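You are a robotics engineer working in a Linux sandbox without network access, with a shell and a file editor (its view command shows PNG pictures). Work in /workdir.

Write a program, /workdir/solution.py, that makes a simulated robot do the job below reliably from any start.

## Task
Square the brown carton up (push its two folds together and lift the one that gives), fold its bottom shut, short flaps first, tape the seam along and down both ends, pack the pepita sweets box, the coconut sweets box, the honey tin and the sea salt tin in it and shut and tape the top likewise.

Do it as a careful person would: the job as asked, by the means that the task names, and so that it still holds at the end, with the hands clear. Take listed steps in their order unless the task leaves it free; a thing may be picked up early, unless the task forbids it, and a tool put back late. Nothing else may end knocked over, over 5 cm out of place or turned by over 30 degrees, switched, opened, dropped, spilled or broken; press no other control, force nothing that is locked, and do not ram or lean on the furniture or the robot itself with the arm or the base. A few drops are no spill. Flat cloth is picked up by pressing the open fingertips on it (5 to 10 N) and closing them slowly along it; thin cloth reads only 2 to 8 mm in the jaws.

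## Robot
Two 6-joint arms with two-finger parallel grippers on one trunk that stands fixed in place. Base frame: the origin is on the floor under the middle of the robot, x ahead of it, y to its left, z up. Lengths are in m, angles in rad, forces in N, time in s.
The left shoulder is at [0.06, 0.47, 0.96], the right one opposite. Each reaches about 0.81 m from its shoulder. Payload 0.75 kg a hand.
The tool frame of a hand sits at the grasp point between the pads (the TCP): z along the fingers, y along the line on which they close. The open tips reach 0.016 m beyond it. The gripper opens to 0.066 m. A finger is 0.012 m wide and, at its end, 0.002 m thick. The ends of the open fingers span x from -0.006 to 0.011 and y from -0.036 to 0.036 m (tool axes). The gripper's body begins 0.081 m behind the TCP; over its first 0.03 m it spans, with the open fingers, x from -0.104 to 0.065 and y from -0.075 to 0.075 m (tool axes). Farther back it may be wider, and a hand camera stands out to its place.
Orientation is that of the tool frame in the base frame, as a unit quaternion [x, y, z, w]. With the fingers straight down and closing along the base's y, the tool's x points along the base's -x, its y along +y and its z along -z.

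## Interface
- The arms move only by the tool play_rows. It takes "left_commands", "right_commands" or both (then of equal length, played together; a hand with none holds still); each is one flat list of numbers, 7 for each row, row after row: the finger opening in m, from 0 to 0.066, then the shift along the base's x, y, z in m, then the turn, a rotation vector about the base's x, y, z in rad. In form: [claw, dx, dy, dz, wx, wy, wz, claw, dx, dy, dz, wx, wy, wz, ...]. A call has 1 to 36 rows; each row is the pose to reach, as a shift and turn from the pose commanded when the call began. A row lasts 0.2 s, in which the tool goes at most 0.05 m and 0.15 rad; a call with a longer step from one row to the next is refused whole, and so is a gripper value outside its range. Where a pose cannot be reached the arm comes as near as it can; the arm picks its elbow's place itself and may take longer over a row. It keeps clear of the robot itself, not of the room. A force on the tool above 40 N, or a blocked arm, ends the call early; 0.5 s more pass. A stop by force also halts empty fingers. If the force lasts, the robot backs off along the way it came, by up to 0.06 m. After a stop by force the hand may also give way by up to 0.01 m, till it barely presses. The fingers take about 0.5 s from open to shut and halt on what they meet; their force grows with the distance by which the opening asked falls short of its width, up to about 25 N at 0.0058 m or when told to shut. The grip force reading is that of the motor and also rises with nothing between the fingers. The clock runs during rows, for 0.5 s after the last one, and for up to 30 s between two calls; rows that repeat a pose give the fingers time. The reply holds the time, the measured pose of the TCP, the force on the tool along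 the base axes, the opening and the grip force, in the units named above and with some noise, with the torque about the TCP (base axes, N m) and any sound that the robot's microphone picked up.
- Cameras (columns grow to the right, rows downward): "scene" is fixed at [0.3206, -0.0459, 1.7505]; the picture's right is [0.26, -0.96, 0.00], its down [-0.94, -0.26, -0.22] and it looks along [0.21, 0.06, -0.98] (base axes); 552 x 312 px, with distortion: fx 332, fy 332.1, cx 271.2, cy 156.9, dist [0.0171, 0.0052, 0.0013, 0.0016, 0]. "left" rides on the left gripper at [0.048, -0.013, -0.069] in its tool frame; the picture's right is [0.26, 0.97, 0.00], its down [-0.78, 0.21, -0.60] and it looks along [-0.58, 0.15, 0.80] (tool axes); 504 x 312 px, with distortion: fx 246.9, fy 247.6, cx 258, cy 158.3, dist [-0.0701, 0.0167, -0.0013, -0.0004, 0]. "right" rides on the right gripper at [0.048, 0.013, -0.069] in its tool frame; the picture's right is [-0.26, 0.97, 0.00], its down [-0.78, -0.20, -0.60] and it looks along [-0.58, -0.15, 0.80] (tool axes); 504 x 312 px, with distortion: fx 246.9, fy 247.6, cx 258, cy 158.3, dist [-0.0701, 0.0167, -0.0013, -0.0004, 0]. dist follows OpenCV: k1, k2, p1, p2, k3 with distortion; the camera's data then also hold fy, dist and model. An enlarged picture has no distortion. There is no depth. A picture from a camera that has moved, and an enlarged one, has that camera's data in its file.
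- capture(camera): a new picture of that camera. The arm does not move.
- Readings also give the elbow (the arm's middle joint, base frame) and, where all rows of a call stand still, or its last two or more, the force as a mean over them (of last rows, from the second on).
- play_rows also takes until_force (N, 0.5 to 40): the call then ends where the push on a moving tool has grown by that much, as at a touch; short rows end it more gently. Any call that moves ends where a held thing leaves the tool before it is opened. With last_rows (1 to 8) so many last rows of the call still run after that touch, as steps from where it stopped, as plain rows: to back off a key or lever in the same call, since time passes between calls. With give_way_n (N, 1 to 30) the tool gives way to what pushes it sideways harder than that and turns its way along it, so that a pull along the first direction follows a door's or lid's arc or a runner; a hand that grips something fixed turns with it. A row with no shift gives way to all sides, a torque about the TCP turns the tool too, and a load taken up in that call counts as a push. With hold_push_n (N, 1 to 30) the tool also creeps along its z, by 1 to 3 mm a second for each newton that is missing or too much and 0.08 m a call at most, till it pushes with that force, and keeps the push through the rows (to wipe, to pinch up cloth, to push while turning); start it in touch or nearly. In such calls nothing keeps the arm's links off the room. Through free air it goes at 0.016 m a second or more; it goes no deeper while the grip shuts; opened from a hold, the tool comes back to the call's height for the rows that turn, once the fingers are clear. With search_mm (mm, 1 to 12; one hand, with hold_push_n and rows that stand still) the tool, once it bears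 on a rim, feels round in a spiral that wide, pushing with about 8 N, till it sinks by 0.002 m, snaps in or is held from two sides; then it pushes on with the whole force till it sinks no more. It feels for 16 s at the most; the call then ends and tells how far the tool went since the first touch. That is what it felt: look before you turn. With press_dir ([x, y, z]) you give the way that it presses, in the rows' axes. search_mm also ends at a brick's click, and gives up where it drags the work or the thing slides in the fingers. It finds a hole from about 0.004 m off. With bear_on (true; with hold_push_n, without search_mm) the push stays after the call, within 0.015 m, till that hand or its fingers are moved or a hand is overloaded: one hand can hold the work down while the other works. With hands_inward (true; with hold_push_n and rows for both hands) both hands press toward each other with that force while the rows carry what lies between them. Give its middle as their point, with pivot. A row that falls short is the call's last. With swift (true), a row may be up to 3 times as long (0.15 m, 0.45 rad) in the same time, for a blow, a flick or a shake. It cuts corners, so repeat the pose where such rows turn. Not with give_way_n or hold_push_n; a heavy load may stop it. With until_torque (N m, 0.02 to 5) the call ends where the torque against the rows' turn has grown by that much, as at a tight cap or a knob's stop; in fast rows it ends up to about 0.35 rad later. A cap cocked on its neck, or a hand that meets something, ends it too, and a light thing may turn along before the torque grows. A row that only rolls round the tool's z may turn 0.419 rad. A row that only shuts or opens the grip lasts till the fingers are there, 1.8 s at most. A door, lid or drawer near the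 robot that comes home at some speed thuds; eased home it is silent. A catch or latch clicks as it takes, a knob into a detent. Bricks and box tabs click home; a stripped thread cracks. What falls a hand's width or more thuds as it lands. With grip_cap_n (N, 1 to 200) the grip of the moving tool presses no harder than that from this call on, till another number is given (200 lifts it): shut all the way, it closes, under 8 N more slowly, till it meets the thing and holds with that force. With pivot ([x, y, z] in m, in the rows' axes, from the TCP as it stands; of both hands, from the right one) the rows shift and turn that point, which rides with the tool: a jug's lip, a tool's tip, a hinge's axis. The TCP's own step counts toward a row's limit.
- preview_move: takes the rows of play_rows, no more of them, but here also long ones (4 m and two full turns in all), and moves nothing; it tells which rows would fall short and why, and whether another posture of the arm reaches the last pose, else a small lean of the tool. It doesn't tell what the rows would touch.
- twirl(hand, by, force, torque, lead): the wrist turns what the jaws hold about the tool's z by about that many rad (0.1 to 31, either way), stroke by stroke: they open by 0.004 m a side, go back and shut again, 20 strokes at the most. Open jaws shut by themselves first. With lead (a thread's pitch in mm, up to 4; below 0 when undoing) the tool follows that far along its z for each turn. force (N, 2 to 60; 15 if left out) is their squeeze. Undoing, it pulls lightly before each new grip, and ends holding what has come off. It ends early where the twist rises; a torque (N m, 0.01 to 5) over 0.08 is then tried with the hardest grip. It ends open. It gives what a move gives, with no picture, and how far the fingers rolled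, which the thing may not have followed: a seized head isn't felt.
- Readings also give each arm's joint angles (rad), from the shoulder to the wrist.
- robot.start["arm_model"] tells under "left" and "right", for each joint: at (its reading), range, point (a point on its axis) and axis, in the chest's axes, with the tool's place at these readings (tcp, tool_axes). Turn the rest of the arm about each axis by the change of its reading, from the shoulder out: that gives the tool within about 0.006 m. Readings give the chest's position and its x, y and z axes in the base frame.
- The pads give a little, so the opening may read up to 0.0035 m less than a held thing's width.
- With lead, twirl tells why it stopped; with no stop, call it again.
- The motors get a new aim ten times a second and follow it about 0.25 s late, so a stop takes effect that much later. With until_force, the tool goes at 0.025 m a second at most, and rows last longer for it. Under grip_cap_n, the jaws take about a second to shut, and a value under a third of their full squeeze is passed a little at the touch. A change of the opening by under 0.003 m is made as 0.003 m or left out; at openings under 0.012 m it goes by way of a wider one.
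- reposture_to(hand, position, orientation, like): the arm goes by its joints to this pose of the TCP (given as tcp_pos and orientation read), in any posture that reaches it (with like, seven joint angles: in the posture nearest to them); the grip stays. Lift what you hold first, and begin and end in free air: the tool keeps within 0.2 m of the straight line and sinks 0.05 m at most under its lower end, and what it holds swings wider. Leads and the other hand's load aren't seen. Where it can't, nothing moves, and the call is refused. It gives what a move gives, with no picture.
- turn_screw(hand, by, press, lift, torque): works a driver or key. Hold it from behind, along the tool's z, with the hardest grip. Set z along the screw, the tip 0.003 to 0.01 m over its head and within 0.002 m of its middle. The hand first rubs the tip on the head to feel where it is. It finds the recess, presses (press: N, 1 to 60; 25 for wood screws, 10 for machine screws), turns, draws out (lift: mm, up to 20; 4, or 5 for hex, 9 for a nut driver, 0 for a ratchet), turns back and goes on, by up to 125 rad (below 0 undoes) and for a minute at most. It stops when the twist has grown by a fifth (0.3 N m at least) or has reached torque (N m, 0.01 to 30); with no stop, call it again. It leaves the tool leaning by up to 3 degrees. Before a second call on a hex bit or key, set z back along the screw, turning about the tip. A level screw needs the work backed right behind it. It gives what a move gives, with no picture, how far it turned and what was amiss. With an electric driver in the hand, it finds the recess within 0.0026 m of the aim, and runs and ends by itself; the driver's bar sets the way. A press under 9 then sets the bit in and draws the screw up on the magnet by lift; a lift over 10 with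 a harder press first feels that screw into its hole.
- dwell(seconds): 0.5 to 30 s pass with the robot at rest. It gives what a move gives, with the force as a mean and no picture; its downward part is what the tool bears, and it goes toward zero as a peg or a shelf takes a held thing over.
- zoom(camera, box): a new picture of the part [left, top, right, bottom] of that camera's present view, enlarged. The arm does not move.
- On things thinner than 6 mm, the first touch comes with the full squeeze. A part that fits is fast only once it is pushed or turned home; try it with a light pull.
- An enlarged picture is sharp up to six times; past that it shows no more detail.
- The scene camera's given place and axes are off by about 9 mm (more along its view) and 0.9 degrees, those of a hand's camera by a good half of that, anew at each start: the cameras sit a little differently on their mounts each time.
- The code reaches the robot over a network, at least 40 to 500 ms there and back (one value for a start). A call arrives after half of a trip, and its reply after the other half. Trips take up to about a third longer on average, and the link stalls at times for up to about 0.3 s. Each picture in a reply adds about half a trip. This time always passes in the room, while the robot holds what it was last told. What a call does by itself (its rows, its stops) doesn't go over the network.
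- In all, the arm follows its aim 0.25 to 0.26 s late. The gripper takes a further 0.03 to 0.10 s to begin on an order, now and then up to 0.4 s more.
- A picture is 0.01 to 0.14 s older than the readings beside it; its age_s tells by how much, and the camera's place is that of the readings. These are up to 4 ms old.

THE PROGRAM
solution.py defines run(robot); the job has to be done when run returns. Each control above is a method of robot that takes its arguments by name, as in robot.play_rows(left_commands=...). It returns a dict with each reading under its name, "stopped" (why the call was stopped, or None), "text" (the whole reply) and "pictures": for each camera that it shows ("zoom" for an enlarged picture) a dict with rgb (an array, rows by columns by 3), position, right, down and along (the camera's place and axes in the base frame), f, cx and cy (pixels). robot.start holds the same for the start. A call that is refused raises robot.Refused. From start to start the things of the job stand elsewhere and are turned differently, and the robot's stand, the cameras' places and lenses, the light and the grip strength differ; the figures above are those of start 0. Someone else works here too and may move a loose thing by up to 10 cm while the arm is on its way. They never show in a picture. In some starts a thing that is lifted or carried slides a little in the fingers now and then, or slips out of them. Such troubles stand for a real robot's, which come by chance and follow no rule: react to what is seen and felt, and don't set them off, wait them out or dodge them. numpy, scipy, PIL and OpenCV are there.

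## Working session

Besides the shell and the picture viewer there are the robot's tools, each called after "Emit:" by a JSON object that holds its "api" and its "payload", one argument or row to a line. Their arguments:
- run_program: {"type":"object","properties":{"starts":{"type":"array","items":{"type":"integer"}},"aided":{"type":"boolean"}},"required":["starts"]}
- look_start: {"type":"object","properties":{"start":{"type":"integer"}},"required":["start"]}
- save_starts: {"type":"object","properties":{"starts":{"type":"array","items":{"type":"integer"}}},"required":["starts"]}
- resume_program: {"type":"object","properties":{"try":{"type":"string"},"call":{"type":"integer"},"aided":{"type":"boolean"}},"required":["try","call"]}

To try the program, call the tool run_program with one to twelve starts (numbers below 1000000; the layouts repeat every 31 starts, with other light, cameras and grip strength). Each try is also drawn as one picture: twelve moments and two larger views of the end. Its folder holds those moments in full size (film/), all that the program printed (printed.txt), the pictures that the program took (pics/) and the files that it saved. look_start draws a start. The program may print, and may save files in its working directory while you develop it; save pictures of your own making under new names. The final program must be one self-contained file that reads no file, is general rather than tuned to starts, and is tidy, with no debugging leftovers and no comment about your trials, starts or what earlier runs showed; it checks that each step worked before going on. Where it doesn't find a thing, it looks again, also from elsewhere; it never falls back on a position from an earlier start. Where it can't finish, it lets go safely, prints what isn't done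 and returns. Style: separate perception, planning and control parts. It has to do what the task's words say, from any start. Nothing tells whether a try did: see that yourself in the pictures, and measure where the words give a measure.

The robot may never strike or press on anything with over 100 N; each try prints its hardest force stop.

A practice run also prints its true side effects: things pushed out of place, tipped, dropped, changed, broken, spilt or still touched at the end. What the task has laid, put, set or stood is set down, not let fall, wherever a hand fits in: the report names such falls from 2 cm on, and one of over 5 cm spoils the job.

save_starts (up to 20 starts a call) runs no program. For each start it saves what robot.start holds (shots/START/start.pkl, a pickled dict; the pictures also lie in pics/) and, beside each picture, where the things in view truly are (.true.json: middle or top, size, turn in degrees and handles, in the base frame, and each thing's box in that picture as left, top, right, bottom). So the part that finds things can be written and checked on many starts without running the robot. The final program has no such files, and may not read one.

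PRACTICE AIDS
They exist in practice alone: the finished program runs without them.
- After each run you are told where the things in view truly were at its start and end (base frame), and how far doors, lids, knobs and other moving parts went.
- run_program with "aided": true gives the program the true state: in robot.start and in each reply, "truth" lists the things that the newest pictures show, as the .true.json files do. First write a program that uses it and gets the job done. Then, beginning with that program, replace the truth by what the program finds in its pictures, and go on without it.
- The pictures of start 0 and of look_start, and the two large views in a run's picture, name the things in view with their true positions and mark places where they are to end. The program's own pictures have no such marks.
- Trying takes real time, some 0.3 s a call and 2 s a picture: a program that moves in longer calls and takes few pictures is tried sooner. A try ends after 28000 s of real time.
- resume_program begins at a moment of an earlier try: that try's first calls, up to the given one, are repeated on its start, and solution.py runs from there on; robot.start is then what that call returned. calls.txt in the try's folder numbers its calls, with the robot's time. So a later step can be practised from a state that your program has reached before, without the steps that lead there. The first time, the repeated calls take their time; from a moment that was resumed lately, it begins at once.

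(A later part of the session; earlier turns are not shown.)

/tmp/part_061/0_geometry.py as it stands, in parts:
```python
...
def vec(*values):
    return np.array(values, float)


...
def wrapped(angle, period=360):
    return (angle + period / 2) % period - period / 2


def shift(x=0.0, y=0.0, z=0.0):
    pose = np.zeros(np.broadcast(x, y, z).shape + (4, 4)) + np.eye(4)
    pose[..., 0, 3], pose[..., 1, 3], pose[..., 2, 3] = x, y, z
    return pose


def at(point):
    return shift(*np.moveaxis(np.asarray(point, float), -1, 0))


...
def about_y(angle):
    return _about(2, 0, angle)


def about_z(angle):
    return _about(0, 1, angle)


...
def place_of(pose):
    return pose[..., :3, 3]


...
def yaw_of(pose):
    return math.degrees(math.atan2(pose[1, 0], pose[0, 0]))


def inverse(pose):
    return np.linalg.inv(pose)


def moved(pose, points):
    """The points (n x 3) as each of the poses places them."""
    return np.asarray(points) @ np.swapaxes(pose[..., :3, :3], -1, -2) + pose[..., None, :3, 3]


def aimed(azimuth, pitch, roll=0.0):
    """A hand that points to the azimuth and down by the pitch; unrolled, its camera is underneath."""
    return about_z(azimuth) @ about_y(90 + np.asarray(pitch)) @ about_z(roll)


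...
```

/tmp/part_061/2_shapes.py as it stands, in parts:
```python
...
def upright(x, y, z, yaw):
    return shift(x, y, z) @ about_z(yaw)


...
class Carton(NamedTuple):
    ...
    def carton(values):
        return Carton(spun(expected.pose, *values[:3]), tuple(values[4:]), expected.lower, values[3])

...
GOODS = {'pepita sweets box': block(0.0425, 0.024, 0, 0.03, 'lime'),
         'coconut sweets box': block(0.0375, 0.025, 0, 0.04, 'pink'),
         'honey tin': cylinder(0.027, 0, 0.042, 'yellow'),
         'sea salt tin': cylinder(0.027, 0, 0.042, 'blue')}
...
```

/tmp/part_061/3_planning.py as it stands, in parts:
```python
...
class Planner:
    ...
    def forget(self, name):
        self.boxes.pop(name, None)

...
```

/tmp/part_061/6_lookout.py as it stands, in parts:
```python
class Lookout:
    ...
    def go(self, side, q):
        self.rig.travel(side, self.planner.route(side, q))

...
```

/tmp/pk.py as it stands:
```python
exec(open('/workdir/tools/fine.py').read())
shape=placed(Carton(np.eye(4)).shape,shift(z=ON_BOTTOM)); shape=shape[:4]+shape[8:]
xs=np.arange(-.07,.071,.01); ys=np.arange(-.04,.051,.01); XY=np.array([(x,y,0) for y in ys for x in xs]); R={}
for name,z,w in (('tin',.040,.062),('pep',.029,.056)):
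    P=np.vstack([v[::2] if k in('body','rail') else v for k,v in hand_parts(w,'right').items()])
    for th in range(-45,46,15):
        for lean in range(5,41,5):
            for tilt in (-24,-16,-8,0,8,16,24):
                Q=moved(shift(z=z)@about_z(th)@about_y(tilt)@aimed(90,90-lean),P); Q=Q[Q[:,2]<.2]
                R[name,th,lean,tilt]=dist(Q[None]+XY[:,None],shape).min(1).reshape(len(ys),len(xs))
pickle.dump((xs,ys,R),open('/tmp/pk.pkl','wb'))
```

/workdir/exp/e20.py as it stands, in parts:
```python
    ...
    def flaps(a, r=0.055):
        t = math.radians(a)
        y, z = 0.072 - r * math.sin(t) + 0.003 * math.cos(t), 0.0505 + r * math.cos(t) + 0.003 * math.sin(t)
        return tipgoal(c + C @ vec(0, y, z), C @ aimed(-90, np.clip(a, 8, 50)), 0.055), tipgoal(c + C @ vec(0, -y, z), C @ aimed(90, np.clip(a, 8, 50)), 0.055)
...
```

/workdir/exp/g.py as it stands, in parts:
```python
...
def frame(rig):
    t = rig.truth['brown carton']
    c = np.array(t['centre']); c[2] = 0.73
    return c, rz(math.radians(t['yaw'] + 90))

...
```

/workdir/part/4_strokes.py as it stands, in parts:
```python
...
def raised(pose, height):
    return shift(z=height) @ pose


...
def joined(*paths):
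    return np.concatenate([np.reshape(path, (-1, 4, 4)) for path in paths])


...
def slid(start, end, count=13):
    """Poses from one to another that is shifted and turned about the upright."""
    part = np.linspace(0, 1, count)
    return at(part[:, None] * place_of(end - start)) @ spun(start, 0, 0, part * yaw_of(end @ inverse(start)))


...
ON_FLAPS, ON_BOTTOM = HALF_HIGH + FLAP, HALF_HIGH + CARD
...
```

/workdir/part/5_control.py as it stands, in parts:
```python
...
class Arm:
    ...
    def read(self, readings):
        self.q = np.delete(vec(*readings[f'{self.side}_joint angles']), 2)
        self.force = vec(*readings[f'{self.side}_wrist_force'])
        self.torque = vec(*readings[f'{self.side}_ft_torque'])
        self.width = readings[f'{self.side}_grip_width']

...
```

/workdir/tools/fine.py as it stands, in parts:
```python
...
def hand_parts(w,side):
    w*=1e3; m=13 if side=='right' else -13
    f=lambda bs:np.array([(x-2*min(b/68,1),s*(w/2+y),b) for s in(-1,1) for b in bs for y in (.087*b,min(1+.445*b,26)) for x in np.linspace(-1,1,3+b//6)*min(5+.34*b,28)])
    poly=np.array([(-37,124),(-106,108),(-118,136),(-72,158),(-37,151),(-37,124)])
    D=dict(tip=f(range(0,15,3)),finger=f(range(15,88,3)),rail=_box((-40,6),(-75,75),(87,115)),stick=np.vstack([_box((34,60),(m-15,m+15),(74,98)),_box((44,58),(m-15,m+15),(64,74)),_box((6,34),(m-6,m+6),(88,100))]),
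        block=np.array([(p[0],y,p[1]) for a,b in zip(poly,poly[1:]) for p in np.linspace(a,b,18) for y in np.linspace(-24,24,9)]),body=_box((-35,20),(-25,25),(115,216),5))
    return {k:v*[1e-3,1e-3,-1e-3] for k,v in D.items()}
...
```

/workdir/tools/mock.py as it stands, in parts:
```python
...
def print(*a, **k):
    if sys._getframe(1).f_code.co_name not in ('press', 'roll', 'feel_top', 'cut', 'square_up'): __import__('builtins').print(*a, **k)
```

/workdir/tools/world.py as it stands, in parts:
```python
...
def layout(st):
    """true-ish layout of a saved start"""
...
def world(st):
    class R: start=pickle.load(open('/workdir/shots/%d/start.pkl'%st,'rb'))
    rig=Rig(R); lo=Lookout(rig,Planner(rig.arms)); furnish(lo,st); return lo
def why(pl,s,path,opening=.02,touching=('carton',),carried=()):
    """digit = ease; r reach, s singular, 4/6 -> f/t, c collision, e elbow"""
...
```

View /workdir/runs/070_start9/film.png

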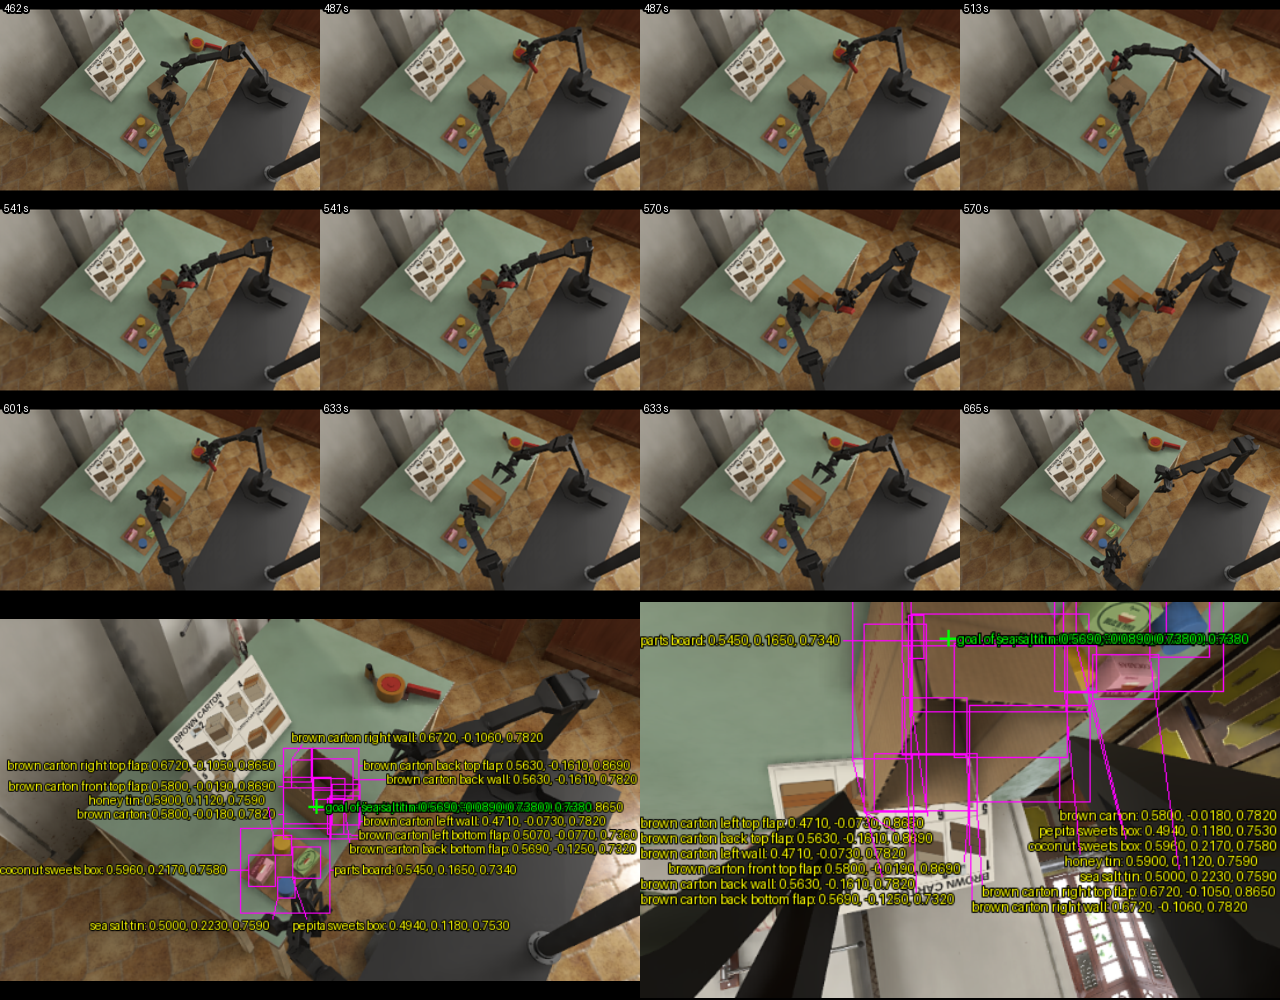

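```bash
cd /workdir; cat part/2_shapes.py; cat tools/fine.py; cat /tmp/pk2.py
```

```text
# ======================================================================================================
# Perception: the things' shapes, and finding them in pictures
# ======================================================================================================

class Solid:
    """A convex prism of one colour. A shape is a list of solids, each with its pose."""

    def __init__(self, outline, low, high, colour=None):
        self.colour = colour
        ring = np.c_[outline, np.zeros(len(outline))]
        ahead = np.roll(ring, -1, 0)
        sides = unit(np.cross(ahead - ring, Z))
        self.normals = np.vstack([sides, Z, -Z])
        self.reaches = np.r_[(sides * ring).sum(1), high, -low]
        self.corners = np.vstack([ring + low * Z, ring + high * Z])
        edges = [(a + z * Z, b + z * Z, side, cap) for z, cap in ((low, -Z), (high, Z))
                 for a, b, side in zip(ring, ahead, sides)]
        edges += zip(ring + low * Z, ring + high * Z, sides, np.roll(sides, 1, 0))
        spacing = length(np.ptp(self.corners, axis=0)) / 50 + 0.004
        self.edges = np.array([(a + (b - a) * part, unit(b - a), one, other) for a, b, one, other in edges
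                               for part in np.linspace(0, 1, int(length(b - a) / spacing) + 3)[1:-1]])
        middle = ring.mean(0)
        rim = np.vstack([ring, (ring + ahead) / 2])[::max(1, len(ring) // 4)] - middle
        self.top = np.vstack([middle + rim * part + high * Z for part in (0.45, 0.85)])

    def entry(self, pose, eye, points):
        """At what part of its length each ray from the eye to a point enters the solid; infinite if never."""
        start, rays = moved(inverse(pose), [eye])[0], (points - eye) @ inverse(pose)[:3, :3].T
        rates = rays @ self.normals.T + 1e-12
        parts = (self.reaches - self.normals @ start) / rates
        enter, leave = np.where(rates < 0, parts, 0).max(1), np.where(rates > 0, parts, np.inf).min(1)
        return np.where(enter < leave, enter, np.inf)


def block(half_x, half_y, low, high, colour=None):
    return Solid([(half_x, half_y), (-half_x, half_y), (-half_x, -half_y), (half_x, -half_y)], low, high, colour)


def cylinder(radius, low, high, colour):
    angles = np.radians(np.arange(0, 360, 15))
    return Solid(1.004 * radius * np.c_[np.cos(angles), np.sin(angles)], low, high, colour)


def placed(shape, pose):
    return [(solid, pose @ own) for solid, own in shape]


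def upright(x, y, z, yaw):
    return shift(x, y, z) @ about_z(yaw)


def spotted(shape, poses, views):
    """For each of many poses, how well the tops of the shape's solids have their colours there."""
    votes, counts = np.zeros(len(poses)), np.zeros(len(poses))
    for solid, own in shape:
        cells, cell = np.unique(np.round(moved(poses @ own, solid.top) / 0.004).astype(int) @ [1, 1024, 1024 ** 2],
                                return_inverse=True)
        points = (((cells[:, None] + 512 * 1025) // [1, 1024, 1024 ** 2]) % 1024 - [512, 512, 0]) * 0.004
        seen = np.array([view.sees(points) for view in views])
        pixels = [np.clip(np.round(view.pixels(points)), 0, view.size - 1).astype(int).T for view in views]
        match = np.array([view.colour(solid.colour)[v, u] for view, (u, v) in zip(views, pixels)])
        votes += (seen * match).sum(0)[cell].reshape(len(poses), -1).mean(1)
        counts += seen.sum(0)[cell].reshape(len(poses), -1).mean(1)
    return votes / (counts + 0.25 * len(shape))


STEPS = np.linspace(-1, 1, 61)


def edge_evidence(shape, view, reach):
    """Look across each visible edge of the shape, as far as `reach`, for a step in the picture.

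    Gives the edge points' numbers, the directions looked along and how edge-like the picture is at STEPS.
    """
    owner = np.concatenate([[i] * len(solid.edges) for i, (solid, _) in enumerate(shape)])
    points = np.vstack([moved(pose, solid.edges[:, 0]) for solid, pose in shape])
    tangent, one, other = np.vstack([solid.edges[:, 1:] @ pose[:3, :3].T for solid, pose in shape]).swapaxes(0, 1)
    rays = unit(points - view.eye)
    fronts = ((one * rays).sum(1) < 0).astype(int) + ((other * rays).sum(1) < 0)
    across = unit(np.cross(tangent, rays))
    across *= np.sign((across * (one + other)).sum(1))[:, None]
    entries = np.array([solid.entry(pose, view.eye, points + 0.0008 * across) for solid, pose in shape])
    entries[owner, np.arange(len(owner))] = np.inf
    used = np.flatnonzero(((fronts == 1) | (fronts == 2) & ((one * other).sum(1) < 0.5)) & (entries.min(0) > 0.997)
                          & view.sees(points) & (np.abs((tangent * rays).sum(1)) < 0.95))
    if not len(used):
        return used, np.zeros((0, 3)), np.zeros((0, len(STEPS)))
    colours = np.array([solid.colour for solid, _ in shape])
    backed = (np.isfinite(entries) & (colours[:, None] == colours[owner])).any(0) | (fronts == 2)
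    line = points[used, None] + across[used, None] * reach * STEPS[:, None]
    pixels = view.pixels(line)
    out = unit(pixels[:, -1:] - pixels[:, :1])
    rises = sum(sampled(view.smooth, pixels + out + k * out[..., ::-1] * [1, -1]) ** 0.5
                - sampled(view.smooth, pixels - out + k * out[..., ::-1] * [1, -1]) ** 0.5 for k in (-2, 0, 2))
    contrast = (length(rises) / 3) ** 2
    inside, outside = np.zeros((2,) + contrast.shape)
    for colour in set(colours[owner[used]]):
        rows = colours[owner[used]] == colour
        inside[rows], outside[rows] = (sampled(view.colour(colour), (pixels + k * out)[rows]) for k in (-2.5, 2.5))
    likely = np.where(backed[used, None], 0.5 * np.maximum(inside, outside), (0.05 + inside) * (1 - 0.8 * outside))
    likely *= view.sees(line[:, ::10].reshape(-1, 3)).reshape(len(used), -1)[:, (np.arange(len(STEPS)) + 5) // 10]
    peak = cv2.dilate(contrast, np.ones((1, 1 + 2 * round(0.045 / reach))))
    return used, across[used], likely * contrast / (peak + 0.035 ** 2)


def fitted(model, guess, spread, views, reaches=(0.024, 0.012, 0.006)):
    """Adjust the numbers of model(numbers), a shape, till its edges lie on those in the pictures.

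    Gives the numbers, their doubts, and for each solid the sum of its edges' evidence and their count.
    """
    def edge_points(values):
        return np.vstack([moved(pose, solid.edges[:, 0]) for solid, pose in model(values)])

    guess, spread = vec(*guess), vec(*spread)
    scaled = np.zeros(len(guess))
    for reach in reaches:
        numbers = guess + scaled * spread
        shape, points = model(numbers), edge_points(numbers)
        rates = np.stack([edge_points(numbers + step) - points for step in np.diag(spread) * 1e-3], -1) * 1e3
        used, across, evidence = map(np.concatenate, zip(*(edge_evidence(shape, view, reach) for view in views)))
        rates = np.einsum('ni,nik->nk', across, rates[used]) / reach
        change = np.zeros(len(guess))
        for width in np.geomspace(0.45, 0.17, 10):
            now = rates @ change
            near = evidence * np.exp(-0.5 * ((STEPS - now[:, None]) / width) ** 2)
            mass = near.sum(1)
            weights = mass / (mass + 0.02 / reach) / (4 * width) ** 2
            firmness = (rates.T * weights) @ rates + np.eye(len(guess))
            change = np.linalg.solve(firmness, rates.T @ (weights * (near @ STEPS) / (mass + 1e-9)) - scaled)
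        scaled = scaled + change
    owner = np.concatenate([[i] * len(solid.edges) for i, (solid, _) in enumerate(shape)])[used]
    support = np.c_[np.bincount(owner, near.max(1, initial=0), len(shape)), np.bincount(owner, None, len(shape))]
    return guess + scaled * spread, spread * np.sqrt(np.diag(np.linalg.inv(firmness))), support


def located(shape, views, around, radius, yaws, step=0.01, height_doubt=1e-4):
    """Search for an upright thing near a point. Gives its pose and how well it matches, from 0 to 1."""
    offsets = np.arange(-round(radius / step), round(radius / step) + 1) * step
    tries = np.array(list(itertools.product(offsets, offsets, [0], yaws))) + np.r_[around, 0]
    votes = spotted(shape, upright(*tries.T), views)
    found, enough = [], 0.75 * votes.max()
    while not found or len(found) < 4 and votes.max() > enough:
        start = tries[votes.argmax()]
        votes[length((tries - start) / [0.03, 0.03, 1, 35]) < 1] = 0
        numbers, _, support = fitted(lambda values: placed(shape, upright(*values)), start,
                                     (0.015, 0.015, height_doubt, 12 if len(yaws) > 1 else 0.01), views)
        edges = support[:, 0].sum() / (support[:, 1].sum() + 10)
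        found.append((upright(*numbers), math.sqrt(edges * spotted(shape, upright(*numbers)[None], views)[0])))
    return max(found, key=lambda pose_and_match: pose_and_match[1])


# The carton's frame lies at its middle: x along the seam, y across it, z toward the end that is worked on.
HALF_LONG, HALF_WIDE, HALF_HIGH, CARD, FLAP = 0.102, 0.072, 0.0505, 0.0035, 0.07
FAR, LEFT, NEAR, RIGHT = range(4)
HINGES = [about_z(90 * i) @ (shift(HALF_WIDE, 0, HALF_HIGH) if i % 2 else shift(HALF_LONG, 0, HALF_HIGH - CARD))
          for i in range(4)]
WALLS = [block(CARD / 2, HALF_WIDE - 0.001, 2 * (CARD - HALF_HIGH), 0, 'card'),
         block(CARD / 2, HALF_LONG - 0.001, -2 * HALF_HIGH, 0, 'card')]
FLAPS = [block(CARD / 2, half - 0.0045, 0, FLAP, 'card') for half in (HALF_WIDE, HALF_LONG)]


class Carton(NamedTuple):
    """The opened carton: its pose, how far the flaps of its two ends are folded in, and how far it is off square."""

    pose: np.ndarray
    upper: tuple = (0, 0, 0, 0)
    lower: tuple = (0, 0, 0, 0)
    skew: float = 0.0

    @property
    def shear(self):
        shear = np.eye(4)
        shear[:2, 1] = math.sin(math.radians(self.skew)), math.cos(math.radians(self.skew))
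        return shear

    @property
    def shape(self):
        ends = (np.eye(4), self.upper), (about_x(180), self.lower)
        flaps = [(FLAPS[i % 2], end @ HINGES[i] @ about_y(-angles[i])) for end, angles in ends for i in range(4)]
        return placed(flaps + [(WALLS[i % 2], HINGES[i]) for i in range(4)], self.shear)


def spun(pose, dx, dy, yaw):
    """The pose shifted level and turned about the upright through its own origin."""
    return at(place_of(pose)) @ upright(dx, dy, 0, yaw) @ at(-place_of(pose)) @ pose


def measured_carton(expected, views, radius, table_front):
    """Fit the carton's place, turn, skew and upper flaps. Gives it and how well it matches, from 0 to 1."""
    def carton(values):
        return Carton(spun(expected.pose, *values[:3]), tuple(values[4:]), expected.lower, values[3])

    def model(values):
        return placed(carton(values).shape, carton(values).pose)

    offsets = np.linspace(-radius, radius, 17)
    tries = np.array(list(itertools.product(offsets, offsets, np.linspace(-400, 400, 9) * radius)))
    tries = tries[expected.pose[0, 3] + tries[:, 0] > table_front]
    votes = spotted(expected.shape, spun(expected.pose, *tries.T), views)
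    found = []
    for start in (np.zeros(3), tries[votes.argmax()]):
        values = np.r_[start, expected.skew, expected.upper]
        for reaches in ((0.035, 0.024), (0.024, 0.012, 0.006)):
            values, _, support = fitted(model, np.r_[values[:4], expected.upper], (0.02, 0.02, 10, 3) + (8,) * 4,
                                        views, reaches)
        found.append((carton(values), support[:, 0].sum() / (support[:, 1].sum() + 20)))
    return max(found, key=lambda carton_and_match: carton_and_match[1])


# The flat carton's frame lies on the table under its left fold, with x along the fold.
FLAT_WIDTH = 0.34
FLAT_CARTON = [(block(HALF_HIGH + FLAP, FLAT_WIDTH / 2, 0, 0.0075, 'card'),
                about_x(-0.9) @ shift(y=-FLAT_WIDTH / 2))]

# The tape gun's frame lies in its middle plane, with x along the handle and z along the roller.
GUN_HALF_THICK, ROLLER_RADIUS = 0.029, 0.012
ROLLER = shift(0.1415, -0.0505)
TAPE_GUN = [(cylinder(0.036, 0.02, 0.026, 'red'), shift(0.038, 0.0095)),
            (block(0.0645, 0.0115, -0.0115, 0.0115, 'red'), shift(-0.0875, -0.018)),
            (cylinder(ROLLER_RADIUS, -0.026, 0.026, 'black'), ROLLER),
            (cylinder(0.053, -0.024, 0.024, 'tape'), shift(0.038, 0.0095))]

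BOARD_HEIGHT = 0.008
BOARD = [(block(0.105, 0.1, 0, BOARD_HEIGHT, 'card'), np.eye(4))]
GOODS = {'pepita sweets box': block(0.0425, 0.024, 0, 0.03, 'lime'),
         'coconut sweets box': block(0.0375, 0.025, 0, 0.04, 'pink'),
         'honey tin': cylinder(0.027, 0, 0.042, 'yellow'),
         'sea salt tin': cylinder(0.027, 0, 0.042, 'blue')}


def yaws_of(name):
    return [0] if name.endswith('tin') else range(0, 180, 15)


NOMINAL_TABLE_Z = 0.73
PLATFORM = block(0.29, 0.7, 0.81, 0.833), shift(-0.11)


def table_extent(views, height):
    """The x of the table's front edge and the y of its right and left edges."""
    xs, ys = np.arange(0.15, 0.9, 0.005), np.arange(-1.05, 0.75, 0.01)
    points = np.stack(np.broadcast_arrays(xs[:, None], ys, height), -1)
    seen = [view.sees(points.reshape(-1, 3)).reshape(len(xs), -1)
            & (sampled(view.smooth, view.pixels(points)).min(2) < 0.9) for view in views]
    votes = sum(mask * sampled(view.colour('table'), view.pixels(points)) for view, mask in zip(views, seen))
    top = cv2.morphologyEx((votes > 0.5 * sum(seen)).astype(np.uint8), cv2.MORPH_OPEN, np.ones((5, 3)))
    _, labels, stats, _ = cv2.connectedComponentsWithStats(top)
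    if len(stats) < 2:
        raise Setback('the table is not to be seen')
    top = labels == 1 + stats[1:, cv2.CC_STAT_AREA].argmax()
    across = ys[top.sum(0) > 0.25 * top.sum(0).max()]
    return xs[top.sum(1) > 0.25 * top.sum(1).max()][0], across[0], across[-1]


def leaflet_extent(marks, table_point):
    """A box round the leaflet that leans back behind the work: its corners and its pose."""
    offsets = marks - table_point
    marks = marks[(offsets > (0.1, -0.45, 0.06)).all(1) & (offsets < (0.5, 0.45, 0.35)).all(1)]
    if len(marks) < 20:
        return [(0.17, -0.3, 0), (0.5, 0.3, 0.3)], at(table_point)
    terms, weights = np.c_[np.ones(len(marks)), marks[:, 2] - table_point[2]], np.ones(len(marks))
    for _ in range(6):
        foot, lean = np.linalg.lstsq(terms * weights[:, None], marks[:, 0] * weights, rcond=None)[0]
        weights = 1 / (1 + ((terms @ (foot, lean) - marks[:, 0]) / 0.015) ** 2)
    right, left = np.percentile(marks[weights > 0.3, 1], (2, 98))
    pose = shift(foot, 0, table_point[2]) @ about_y(math.degrees(math.atan(lean)))
    return [(-0.005, right - 0.04, 0), (0.2, left + 0.04, 0.33)], pose


exec(open('/workdir/tools/world.py').read())
import functools
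def _box(x,y,b,s=4):
    g=[np.linspace(lo,hi,int((hi-lo)/s)+2) for lo,hi in (x,y,b)]; P=np.stack(np.meshgrid(*g,indexing='ij'),-1); m=np.ones(P.shape[:3],bool); m[1:-1,1:-1,1:-1]=0; return P[m]
@functools.lru_cache(None)
def hand_parts(w,side):
    w*=1e3; m=13 if side=='right' else -13
    f=lambda bs:np.array([(x-2*min(b/68,1),s*(w/2+y),b) for s in(-1,1) for b in bs for y in (.087*b,min(1+.445*b,26)) for x in np.linspace(-1,1,3+b//6)*min(5+.34*b,28)])
    poly=np.array([(-37,124),(-106,108),(-118,136),(-72,158),(-37,151),(-37,124)])
    D=dict(tip=f(range(0,15,3)),finger=f(range(15,88,3)),rail=_box((-40,6),(-75,75),(87,115)),stick=np.vstack([_box((34,60),(m-15,m+15),(74,98)),_box((44,58),(m-15,m+15),(64,74)),_box((6,34),(m-6,m+6),(88,100))]),
        block=np.array([(p[0],y,p[1]) for a,b in zip(poly,poly[1:]) for p in np.linspace(a,b,18) for y in np.linspace(-24,24,9)]),body=_box((-35,20),(-25,25),(115,216),5))
    return {k:v*[1e-3,1e-3,-1e-3] for k,v in D.items()}
def dist(P,shape):
    out=np.full(P.shape[:-1],9.)
    for s,p in shape:
        L=moved(inverse(p@at(s.corners.mean(0))),P.reshape(-1,3)).reshape(P.shape); b=np.abs(L)-np.ptp(s.corners,axis=0)/2
        out=np.minimum(out,length(np.maximum(b,0))+np.minimum(b.max(-1),0))
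    return out
def gap(path,w,side,shape,skip=('tip',)):
    return min((round(1e3*dist(moved(joined(path),v),shape).min()),k) for k,v in hand_parts(w,side).items() if k not in skip)
def cloud(pose,w,side): return moved(joined(pose),np.vstack(list(hand_parts(w,side).values()))).reshape(-1,3)
def apart(a,b):
    from scipy.spatial import cKDTree
    return round(1e3*cKDTree(a).query(b[::3])[0].min())
exec(open('/workdir/tools/fine.py').read())
from scipy.optimize import differential_evolution as de
shape=placed(Carton(np.eye(4)).shape,shift(z=ON_BOTTOM)); shape=shape[:4]+shape[8:]
def d2(P):
    a=np.abs(P); dx=np.abs(a[:,0]-.102)-.00175; dy=np.abs(a[:,1]-.072)-.00175
    f=lambda u,v,w:np.sqrt(np.maximum(u,0)**2+np.maximum(v,0)**2+np.maximum(w,0)**2)
    inside=np.maximum(P[:,2]-.1745,np.minimum(.10025-a[:,0],.07025-a[:,1]))
    return np.minimum(np.minimum(f(dx,a[:,1]-.072,P[:,2]-.171),f(dy,a[:,0]-.102,P[:,2]-.1745)),np.where(inside<0,inside,1))
for name,w,h,xt,sy,thm,off,fall in (('honey tin',.054,.042,.064,1,45,0,.013),('honey tin',.054,.042,.064,-1,45,0,.013),('honey tin',.054,.042,.052,1,45,0,.013),('honey tin',.054,.042,.052,-1,45,0,.013),('pepita sweets box',.048,.03,-.054,1,6,.02,.013),('pepita sweets box',.048,.03,-.054,-1,6,.02,.013),('coconut sweets box',.05,.04,.003,1,1,.01,.008)):
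    H=hand_parts(w+.007,'right'); P=np.vstack([v[::3] if k in('body',) else v for k,v in H.items()]); S=GOODS[name].edges[:,0]
    def make(v):
        y0,th,tilt,lean,g=v; hold=shift(off,0,h-.01)@aimed(0,90-lean+g)
        hand=about_z(th)@about_y(tilt)@aimed(90*sy,90-lean); item=hand@inverse(hold)
        c=moved(item,[(0,0,h/2)])[0]; T=shift(xt-item[0,3],y0,.01+h/2+fall-c[2]); return T@hand,T@item
    def cost(v):
        hand,item=make(v); I=moved(item,S); return -min(d2(moved(hand,P)).min(),d2(I).min()+.003,I[:,2].min()+.003)
    r=de(cost,[(-.06,.06),(-thm,thm),(-30,30),(0,40),(0,15)],seed=0,maxiter=60,popsize=10,polish=False); hand,item=make(r.x)
    print(name[:4],xt,sy,'gap %.1f'%(-r.fun*1e3),'tips',(place_of(hand)*1e3).round(),'th,tilt,lean,g',r.x[1:].round(),'item',(place_of(item)*1e3).round(),'low %.0f'%(moved(item,S)[:,2].min()*1e3),{k:round(d2(moved(hand,v)).min()*1e3) for k,v in H.items() if k in('rail','stick','block','body')})
```

```bash
cd /workdir
sed -e "s/^for name,w,h,xt,sy,thm,off,fall in .*/for name,w,h,xt,sy,thm,off,fall in (('honey tin',.054,.042,.062,1,45,0,.012),('honey tin',.054,.042,.062,-1,45,0,.012),('pepita sweets box',.048,.03,-.048,1,4,.02,.013),('pepita sweets box',.048,.03,-.048,1,4,.025,.013),('coconut sweets box',.05,.04,.013,1,1,.012,.009)):/" -e "s/'low %.0f'/'itemgap %.0f'%(d2(moved(item,S)).min()*1e3),'low %.0f'/" /tmp/pk2.py > tools/pk.py; time python3 tools/pk.py; cat tools/world.py tools/mock.py tools/dry
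```

```text
hone 0.062 1 gap 10.8 tips [52. 29. 53.] th,tilt,lean,g [-26. -15.  33.  10.] item [62. 30. 23.] itemgap 13 low 15 {'rail': 11, 'stick': 11, 'block': 11, 'body': 11}
hone 0.062 -1 gap 7.8 tips [ 53. -38.  54.] th,tilt,lean,g [ 21. -15.  32.   6.] item [ 62. -38.  23.] itemgap 5 low 15 {'rail': 8, 'stick': 8, 'block': 8, 'body': 17}
pepi -0.048 1 gap 6.6 tips [-43.  39.  48.] th,tilt,lean,g [ 4. 15. 31. 15.] item [-48.  24.  24.] itemgap 4 low 9 {'rail': 7, 'stick': 7, 'block': 7, 'body': 7}
pepi -0.048 1 gap 7.3 tips [-43.  40.  49.] th,tilt,lean,g [ 4. 15. 31. 15.] item [-48.  20.  24.] itemgap 7 low 8 {'rail': 7, 'stick': 7, 'block': 7, 'body': 7}
coco 0.013 1 gap 11.9 tips [13. 35. 49.] th,tilt,lean,g [-0.  0. 23.  1.] item [13. 24. 19.] itemgap 9 low 18 {'rail': 12, 'stick': 12, 'block': 12, 'body': 28}
exec(open('/workdir/tools/lib.py').read())
def layout(st):
    """true-ish layout of a saved start"""
    f='/workdir/shots/%d/layout.pkl'%st
    if os.path.exists(f): return pickle.load(open(f,'rb'))
    S=pickle.load(open('/workdir/shots/%d/start.pkl'%st,'rb')); T={}
    for c in ('left','right','scene'):
        T.update({t['name']:t for t in json.load(open('/workdir/shots/%d/pics/000_%s.true.json'%(st,c)))['things']})
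    v=View(S['pictures']['scene'],'scene'); v.balls=tuple(map(np.concatenate,zip(*[Arm(s,S).balls() for s in SIDES]))); v.screens=[PLATFORM]
    P={n:upright(*T[n]['centre'][:2],.738,T[n]['yaw']) for n in GOODS}
    t=T.get('brown carton')
    P['carton']=upright(*t['centre'][:2],.73,t['yaw']+90)@shift(y=.1) if t else located(FLAT_CARTON,[v],vec(.56,-.06,.73),.08,range(-30,31,5))[0]
    c=place_of(P['carton']@shift(y=-.1)); t=T.get('red tape gun')
    P['tape gun']=upright(*t['centre'],t['yaw']) if t else located(TAPE_GUN,[v],c+[.04,-.38,.029],.08,range(-8,13,4))[0]
    P['board']=upright(*np.mean([place_of(P[n]) for n in GOODS],0)[:2],.73,T['honey tin']['yaw'])
    front={2:.33,19:.235,18:.21,4:.21,5:.33,13:.27}.get(st) or table_extent([v],.73)[0]
    pickle.dump((P,front),open(f,'wb')); return P,front
def furnish(lookout,st):
    P,front=layout(st); pl=lookout.planner; y=(P['carton']@shift(y=-.1))[1,3]
    lookout.table_z,lookout.table_front=.73,front
    pl.put('table',[(front,y-.65,0),(1.4,y+.55,.73)]); pl.put('leaflet',[(-.005,y-.25,0),(.2,y+.25,.33)],shift(front+.41,0,.73)@about_y(29))
    for n,p in P.items(): lookout.note(n,{'carton':FLAT_CARTON,'tape gun':TAPE_GUN,'board':BOARD}.get(n) or [(GOODS[n],np.eye(4))],p)
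def world(st):
    class R: start=pickle.load(open('/workdir/shots/%d/start.pkl'%st,'rb'))
    rig=Rig(R); lo=Lookout(rig,Planner(rig.arms)); furnish(lo,st); return lo
def why(pl,s,path,opening=.02,touching=('carton',),carried=()):
    """digit = ease; r reach, s singular, 4/6 -> f/t, c collision, e elbow"""
    e=pl.rated(s,path,opening,touching,carried)[0]
    if e>0: return str(min(9,int(e*10)))
    path=joined(path); out=[]
    for q in pl.arms[s].kinematics.postures(filled_in([joined(path[0],path)],.02,6)[0]):
        if not np.isfinite(q).all() or q[:,2].min()<.38: return '.'
        sl=np.r_[np.minimum(q-JOINT_LOW,JOINT_HIGH-q).min(0)-.03-(abs(np.diff(q,axis=0)).max(0)>3),abs(q[:,4]).min()-STRAIGHT_WRIST,pl.clearance(s,q,opening,touching,carried=carried).min()]
        out.append((sl.min(),'wSefbtsc'[sl.argmin()]))
    return max(out)[1]

def blame(pl,s,path,opening=.02,touching=('carton',),carried=()):
    path=joined(path); out=[]; K=pl.arms[s].kinematics
    for q in K.postures(filled_in([joined(path[0],path)],.02,6)[0]):
        if not np.isfinite(q).all(): return 'unreachable %s'%np.isfinite(q).all(1).mean()
        sl=np.r_[np.minimum(q-JOINT_LOW,JOINT_HIGH-q).min(0)-.03,2*(abs(q[:,4]).min()-STRAIGHT_WRIST),1-abs(np.diff(q,axis=0)).max()]/.25
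        c,r=K.balls(q,opening,carried); G={}
        for n in pl.boxes.keys()-set(touching):
            g=pl.distances(c,pl.boxes.keys()-{n})-r; g[...,r<=.01]+=.02*bool(touching); G[n]=(round(g.min()*1e3),np.unravel_index(g.argmin(),g.shape))
        n=min(G,key=lambda n:G[n][0]); out.append((round(sl.min(),2),'wSefbtsj'[sl.argmin()],n,G[n][0],'ball%d@%d/%d'%(G[n][1][1],G[n][1][0],len(q))))
    return ' '.join(map(str,max(out)))
class Mock:
    class Refused(Exception): pass
    def __init__(s, st):
        s.st = st; s.start = pickle.load(open('/workdir/shots/%d/start.pkl' % st, 'rb')); s.r = dict(s.start, stopped=None, heard='rip snap'); s.t = 0
        s.r['truth'] = json.load(open('/workdir/shots/3/pics/000_scene.true.json'))['things']; s.held = {k: 0 for k in SIDES}
    def out(s):
        for k, a in DEV['job'].rig.arms.items():
            s.r[k + '_joint angles'] = np.insert(a.goal_q, 2, 0)
            if a.opening > s.held[k]: s.held[k] = 0
            s.r[k + '_grip_width'] = max(a.opening, s.held[k])
        return dict(s.r, t=round(s.t))
    def play_rows(s, **kw):
        for k in SIDES:
            if k + '_commands' in kw:
                rows = np.reshape(kw[k + '_commands'], (-1, 7)); assert np.isfinite(rows).all() and 0 <= rows[0, 0] <= OPEN
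                f = sys._getframe()
                while f and f.f_code.co_name != 'grasp': f = f.f_back
                if f and rows[0, 0] == 0: s.held[k] = f.f_locals['width'] - .002
        s.t += .7 + .2 * len(rows); return s.out()
    def reposture_to(s, **kw): s.t += 2.5; return s.out()
    def dwell(s, seconds): s.t += seconds; return s.out()
    def capture(s, camera): s.t += 1; return dict(pictures=s.start['pictures'])
    def zoom(s, camera, box): s.t += 1; return dict(pictures=dict(zoom=s.start['pictures'][camera]))
def calibrated(views): return Calibration(), None, 0
Lookout.take_stock = lambda self, *a: furnish(self, self.rig.robot.r.st)
def located(shape, views, around, *a, **k): return sys._getframe(1).f_locals['last'], 1
def measured_carton(expected, *a): return expected, 1
Lookout.confirm = lambda *a: None
def state(tag=''): pass
def compare(tag=''): print(tag, end=' ')

def print(*a, **k):
    if sys._getframe(1).f_code.co_name not in ('press', 'roll', 'feel_top', 'cut', 'square_up'): __import__('builtins').print(*a, **k)
#!/usr/bin/env python3
"""dry START... -- run solution.py on a kinematic mock; perception returns what is expected"""
import sys, os, signal, glob, json, pickle
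signal.alarm(560)
G = dict(__name__='sol', glob=glob, json=json, os=os); exec(compile(open('/workdir/solution.py').read(), 'solution.py', 'exec'), G)
exec(open('/workdir/tools/world.py').read().split('\n', 1)[1], G); exec(open('/workdir/tools/mock.py').read(), G)
os.makedirs('/tmp/dry', exist_ok=True); os.chdir('/tmp/dry')
for st in sys.argv[1:]:
    print('--', st, end=' '); G['DEV'].update(log=[], marks={}); G['DEV'].pop('job', 0); G['run'](G['Mock'](int(st)))
real	0m4.037s
user	0m3.806s
sys	0m0.119s
```

```bash
cd /workdir; cat > /tmp/pk3.py <<'E'
exec(open('/workdir/tools/pk.py').read().split('for name,w')[0])
for name,w,h,off,pitch,tips,th,tilt,az,p in (('honey tin',.054,.042,0,67,(52,29,53),-26,-15,90,57),('honey tin',.054,.042,0,64,(53,-38,54),21,-15,-90,58),('coconut sweets box',.05,.04,.012,67,(13,35,49),0,0,90,67),('pepita sweets box',.048,.03,.023,74,(-43,40,49),4,15,90,59)):
    H=hand_parts(w+.007,'right'); P=np.vstack(list(H.values())); hold=shift(off,0,h-.01)@aimed(0,pitch); I=moved(inverse(hold),GOODS[name].edges[:,0]); A=np.vstack([P,I])
    end=at(vec(*tips)/1e3)@about_z(th)@about_y(tilt)@aimed(az,p); print(name[:4],end=' ')
    for z in (0,20,40,60,80,100,115,130,150):
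        g=[(round(d2(moved(shift(x/1e3,y/1e3,z/1e3)@end,A)).min()*1e3-.01*math.hypot(x,y),2),x,y) for x in range(-24,25,4) for y in range(-20,21,2)]
        print('%d: %.0f (%d,%d)'%(z,*max(g)),end=' | ')
    print()
E
python3 /tmp/pk3.py
```

```text
hone 0: 10 (0,0) | 20: 11 (0,0) | 40: 11 (0,0) | 60: 11 (0,2) | 80: 13 (0,0) | 100: 17 (-8,-4) | 115: 22 (-12,-10) | 130: 30 (-20,-18) | 150: 33 (-20,-20) | 
hone 0: 5 (0,2) | 20: 5 (0,2) | 40: 5 (0,2) | 60: 5 (0,2) | 80: 9 (0,4) | 100: 15 (-4,10) | 115: 22 (-12,18) | 130: 25 (-16,20) | 150: 25 (-12,20) | 
coco 0: 10 (0,0) | 20: 10 (0,0) | 40: 10 (0,0) | 60: 10 (0,-2) | 80: 14 (0,-4) | 100: 20 (0,-10) | 115: 27 (4,-18) | 130: 30 (4,-20) | 150: 30 (4,-20) | 
pepi 0: 6 (0,-2) | 20: 6 (0,-2) | 40: 6 (0,-2) | 60: 6 (0,-2) | 80: 8 (0,-4) | 100: 13 (0,-8) | 115: 19 (0,-14) | 130: 23 (0,-18) | 150: 26 (4,-20) | 
```

```bash
cd /workdir; cp -r part /tmp/part_070; python3 - <<'E'
p='/workdir/part/4_strokes.py'; s=open(p).read()
s=s.rstrip('\n')+'''


class Slot(NamedTuple):
    """How the right hand holds one of the goods, in that thing's frame, and where in the carton it lets go."""

    hold: np.ndarray
    end: np.ndarray
    shove: float = 0.0     # so far it comes along the floor at the last, which closes up what is there

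    @property
    def path(self):
        lowest = shift(-self.shove, 0, -ON_BOTTOM) @ self.end
        inward = np.outer((-0.45, -0.4, -0.08, 0), place_of(lowest))
        return joined(shift(*inward.T[:2], (0.17, 0.13, 0.08, 0)) @ lowest, shift(self.shove) @ lowest)


# The hand is wider than the carton. So it holds the goods by their tops, and leans over the middle to clear the flaps.
# The low box goes to the near end, where the flap is bent far in.
SLOTS = {
    'honey tin': Slot(shift(z=0.031) @ aimed(0, 64), upright(0.053, -0.036, 0.053, 21) @ about_y(-15) @ aimed(-90, 58)),
    'sea salt tin': Slot(shift(z=0.031) @ aimed(0, 67), upright(0.052, 0.031, 0.052, -26) @ about_y(-15) @ aimed(90, 57)),
    'coconut sweets box': Slot(shift(0.012, 0, 0.029) @ aimed(0, 67), shift(0.014, 0.034, 0.047) @ aimed(90, 67), 0.014),
    'pepita sweets box': Slot(shift(0.022, 0, 0.019) @ aimed(0, 74), upright(-0.043, 0.038, 0.048, 4) @ about_y(15) @ aimed(90, 59)),
}


def holds_on(name):
    """The ways for a hand to hold one of the goods firmly, in that thing's frame."""
    middle = raised(at(GOODS[name].corners.mean(0)), 0.002)
    return [middle @ aimed(0, pitch, roll) for roll in (0, 180) for pitch in (75, 60, 48)]


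def alike(name, pose):
    """The poses in which one of the goods looks the same."""
    return pose @ about_z(np.arange(0, 360, 20 if name.endswith('tin') else 180))


def lifted_across(start, end, height=0.065):
    return joined(start, raised(slid(start, end, 7), height), end)


def packing(name, pose, carton_pose):
    """The right hand's path from one of the goods into the carton."""
    start, down = pose @ SLOTS[name].hold, carton_pose @ SLOTS[name].path
    return joined(start, raised(start, down[0, 2, 3] - start[2, 3]), down)


'''
open(p,'w').write(s)
E
cat > /tmp/m1.py <<'E'
exec(open('/workdir/tools/world.py').read())
lo=world(3); pl=lo.planner
for n in list(pl.boxes):
    if n not in ('platform','mast','table'): pl.forget(n)
ys=np.arange(-.1,-.4,-.03); print(' '*5,ys.round(2))
for yaw in (-15,0,15):
  print('yaw',yaw)
  for x in np.arange(.34,.63,.04):
    print('%.2f'%x,' '.join(''.join(why(pl,'right',upright(x,y,.73+ON_BOTTOM,yaw)@s.path,.06) for s in SLOTS.values()) for y in ys))
for st in range(20):
    P,f=layout(st); print(st,'%.2f'%f,'gun',place_of(P['tape gun'])[:2].round(2),'board',place_of(P['board'])[:2].round(2),round(yaw_of(P['board'])),[round(wrapped(yaw_of(P[n]),180)) for n in list(GOODS)[:2]],end=' | ' if st%2==0 else '\n')
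E
python3 /tmp/m1.py
```

```text
      [-0.1  -0.13 -0.16 -0.19 -0.22 -0.25 -0.28 -0.31 -0.34 -0.37 -0.4 ]
yaw -15
0.34 9799 8399 8099 9s99 9s99 9s99 9s99 9s99 9s99 9s99 9s99
0.38 9699 9199 9s99 9s99 9s99 9s99 9s99 9s99 9s99 9s99 9s99
0.42 9699 9199 9s99 9s99 9s99 9s99 9s99 9s99 9s99 9s99 9099
0.46 .999 9399 9s99 9s99 9s99 9s99 9s99 9s99 9s99 9s99 9099
0.50 .999 .899 8399 9s99 9s99 9s99 9s99 9s99 9s99 9s99 9299
0.54 .957 .999 .999 5699 8399 9199 9099 9099 9199 9399 9699
0.58 .5.. .8.. .946 .978 .999 5999 8899 9899 9899 9999 9999
0.62 .... .1.. .5.. .7.. .9.. .93. .952 2976 5988 7988 8998
yaw 0
0.34 9s99 9s99 9s99 9s99 9s99 9s99 9s99 9s99 9299 9799 9999
0.38 9s99 9s99 9s99 9s99 9s99 9s99 9s99 9s99 9399 9899 9999
0.42 9s99 9s99 9s99 9s99 9s99 9s99 9s99 9199 9599 9899 9999
0.46 8499 9099 9s99 9s99 9s99 9s99 9099 9399 9699 9999 9999
0.50 .999 7799 9599 9399 9399 9399 9599 9799 9999 9999 9999
0.54 .92. .966 5999 8999 9999 9999 9999 9999 9999 9999 9999
0.58 .5.. .8.. .9.. .94. 5973 8999 9999 9999 9999 9999 9999
0.62 .... .0.. .4.. .6.. .8.. .9.. 49.. 694. 895. 996. 996.
yaw 15
0.34 9s99 9s99 9s99 9s99 9s99 9299 9699 9999 9999 9999 9999
0.38 9s99 9s99 9s99 9s99 9299 9599 9899 9999 9999 9999 9999
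0.42 9399 9299 9299 9399 9599 9899 9999 9999 9999 9999 9999
0.46 9999 9999 9999 9999 9999 9999 9999 9999 9999 9999 9999
0.50 6974 9999 9999 9999 9999 9999 9999 9999 9999 9999 9999
0.54 .9.. 493. 897. 9997 9999 9999 9999 9999 9999 9999 9999
0.58 .3.. .6.. 19.. 59.. 894. 996. 998. 9990 9994 9995 9994
0.62 .... .S.. .1.. .4.. 06.. 48.. 79.. 99.. 99.. 99.. 99..
0 0.37 gun [ 0.62 -0.54] board [0.53 0.22] 57 [53, 61] | 1 0.37 gun [ 0.56 -0.57] board [0.64 0.19] 75 [71, 79]
2 0.33 gun [ 0.57 -0.47] board [0.53 0.22] 92 [88, -84] | 3 0.33 gun [ 0.57 -0.46] board [0.57 0.28] 81 [77, 85]
4 0.21 gun [ 0.34 -0.63] board [0.41 0.08] -168 [8, 16] | 5 0.33 gun [ 0.49 -0.57] board [0.51 0.15] -167 [9, 17]
6 0.26 gun [ 0.47 -0.55] board [0.53 0.18] -95 [81, 89] | 7 0.25 gun [ 0.46 -0.54] board [0.46 0.16] 66 [62, 70]
8 0.26 gun [ 0.48 -0.59] board [0.45 0.14] -102 [74, 82] | 9 0.42 gun [ 0.58 -0.58] board [0.54 0.17] 87 [83, -89]
10 0.32 gun [ 0.58 -0.5 ] board [0.52 0.24] 90 [86, -86] | 11 0.23 gun [ 0.44 -0.59] board [0.43 0.13] 141 [-43, -35]
12 0.33 gun [ 0.53 -0.5 ] board [0.55 0.25] -111 [65, 73] | 13 0.27 gun [ 0.5  -0.56] board [0.46 0.17] -168 [8, 16]
14 0.39 gun [ 0.58 -0.55] board [0.58 0.19] 32 [28, 36] | 15 0.24 gun [ 0.45 -0.6 ] board [0.43 0.12] -24 [-28, -20]
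16 0.34 gun [ 0.54 -0.5 ] board [0.51 0.2 ] 98 [-86, -78] | 17 0.34 gun [ 0.5  -0.52] board [0.51 0.17] -30 [-34, -26]
18 0.21 gun [ 0.36 -0.64] board [0.37 0.09] 145 [-39, -31] | 19 0.23 gun [ 0.4  -0.57] board [0.43 0.07] 6 [2, 10]
```

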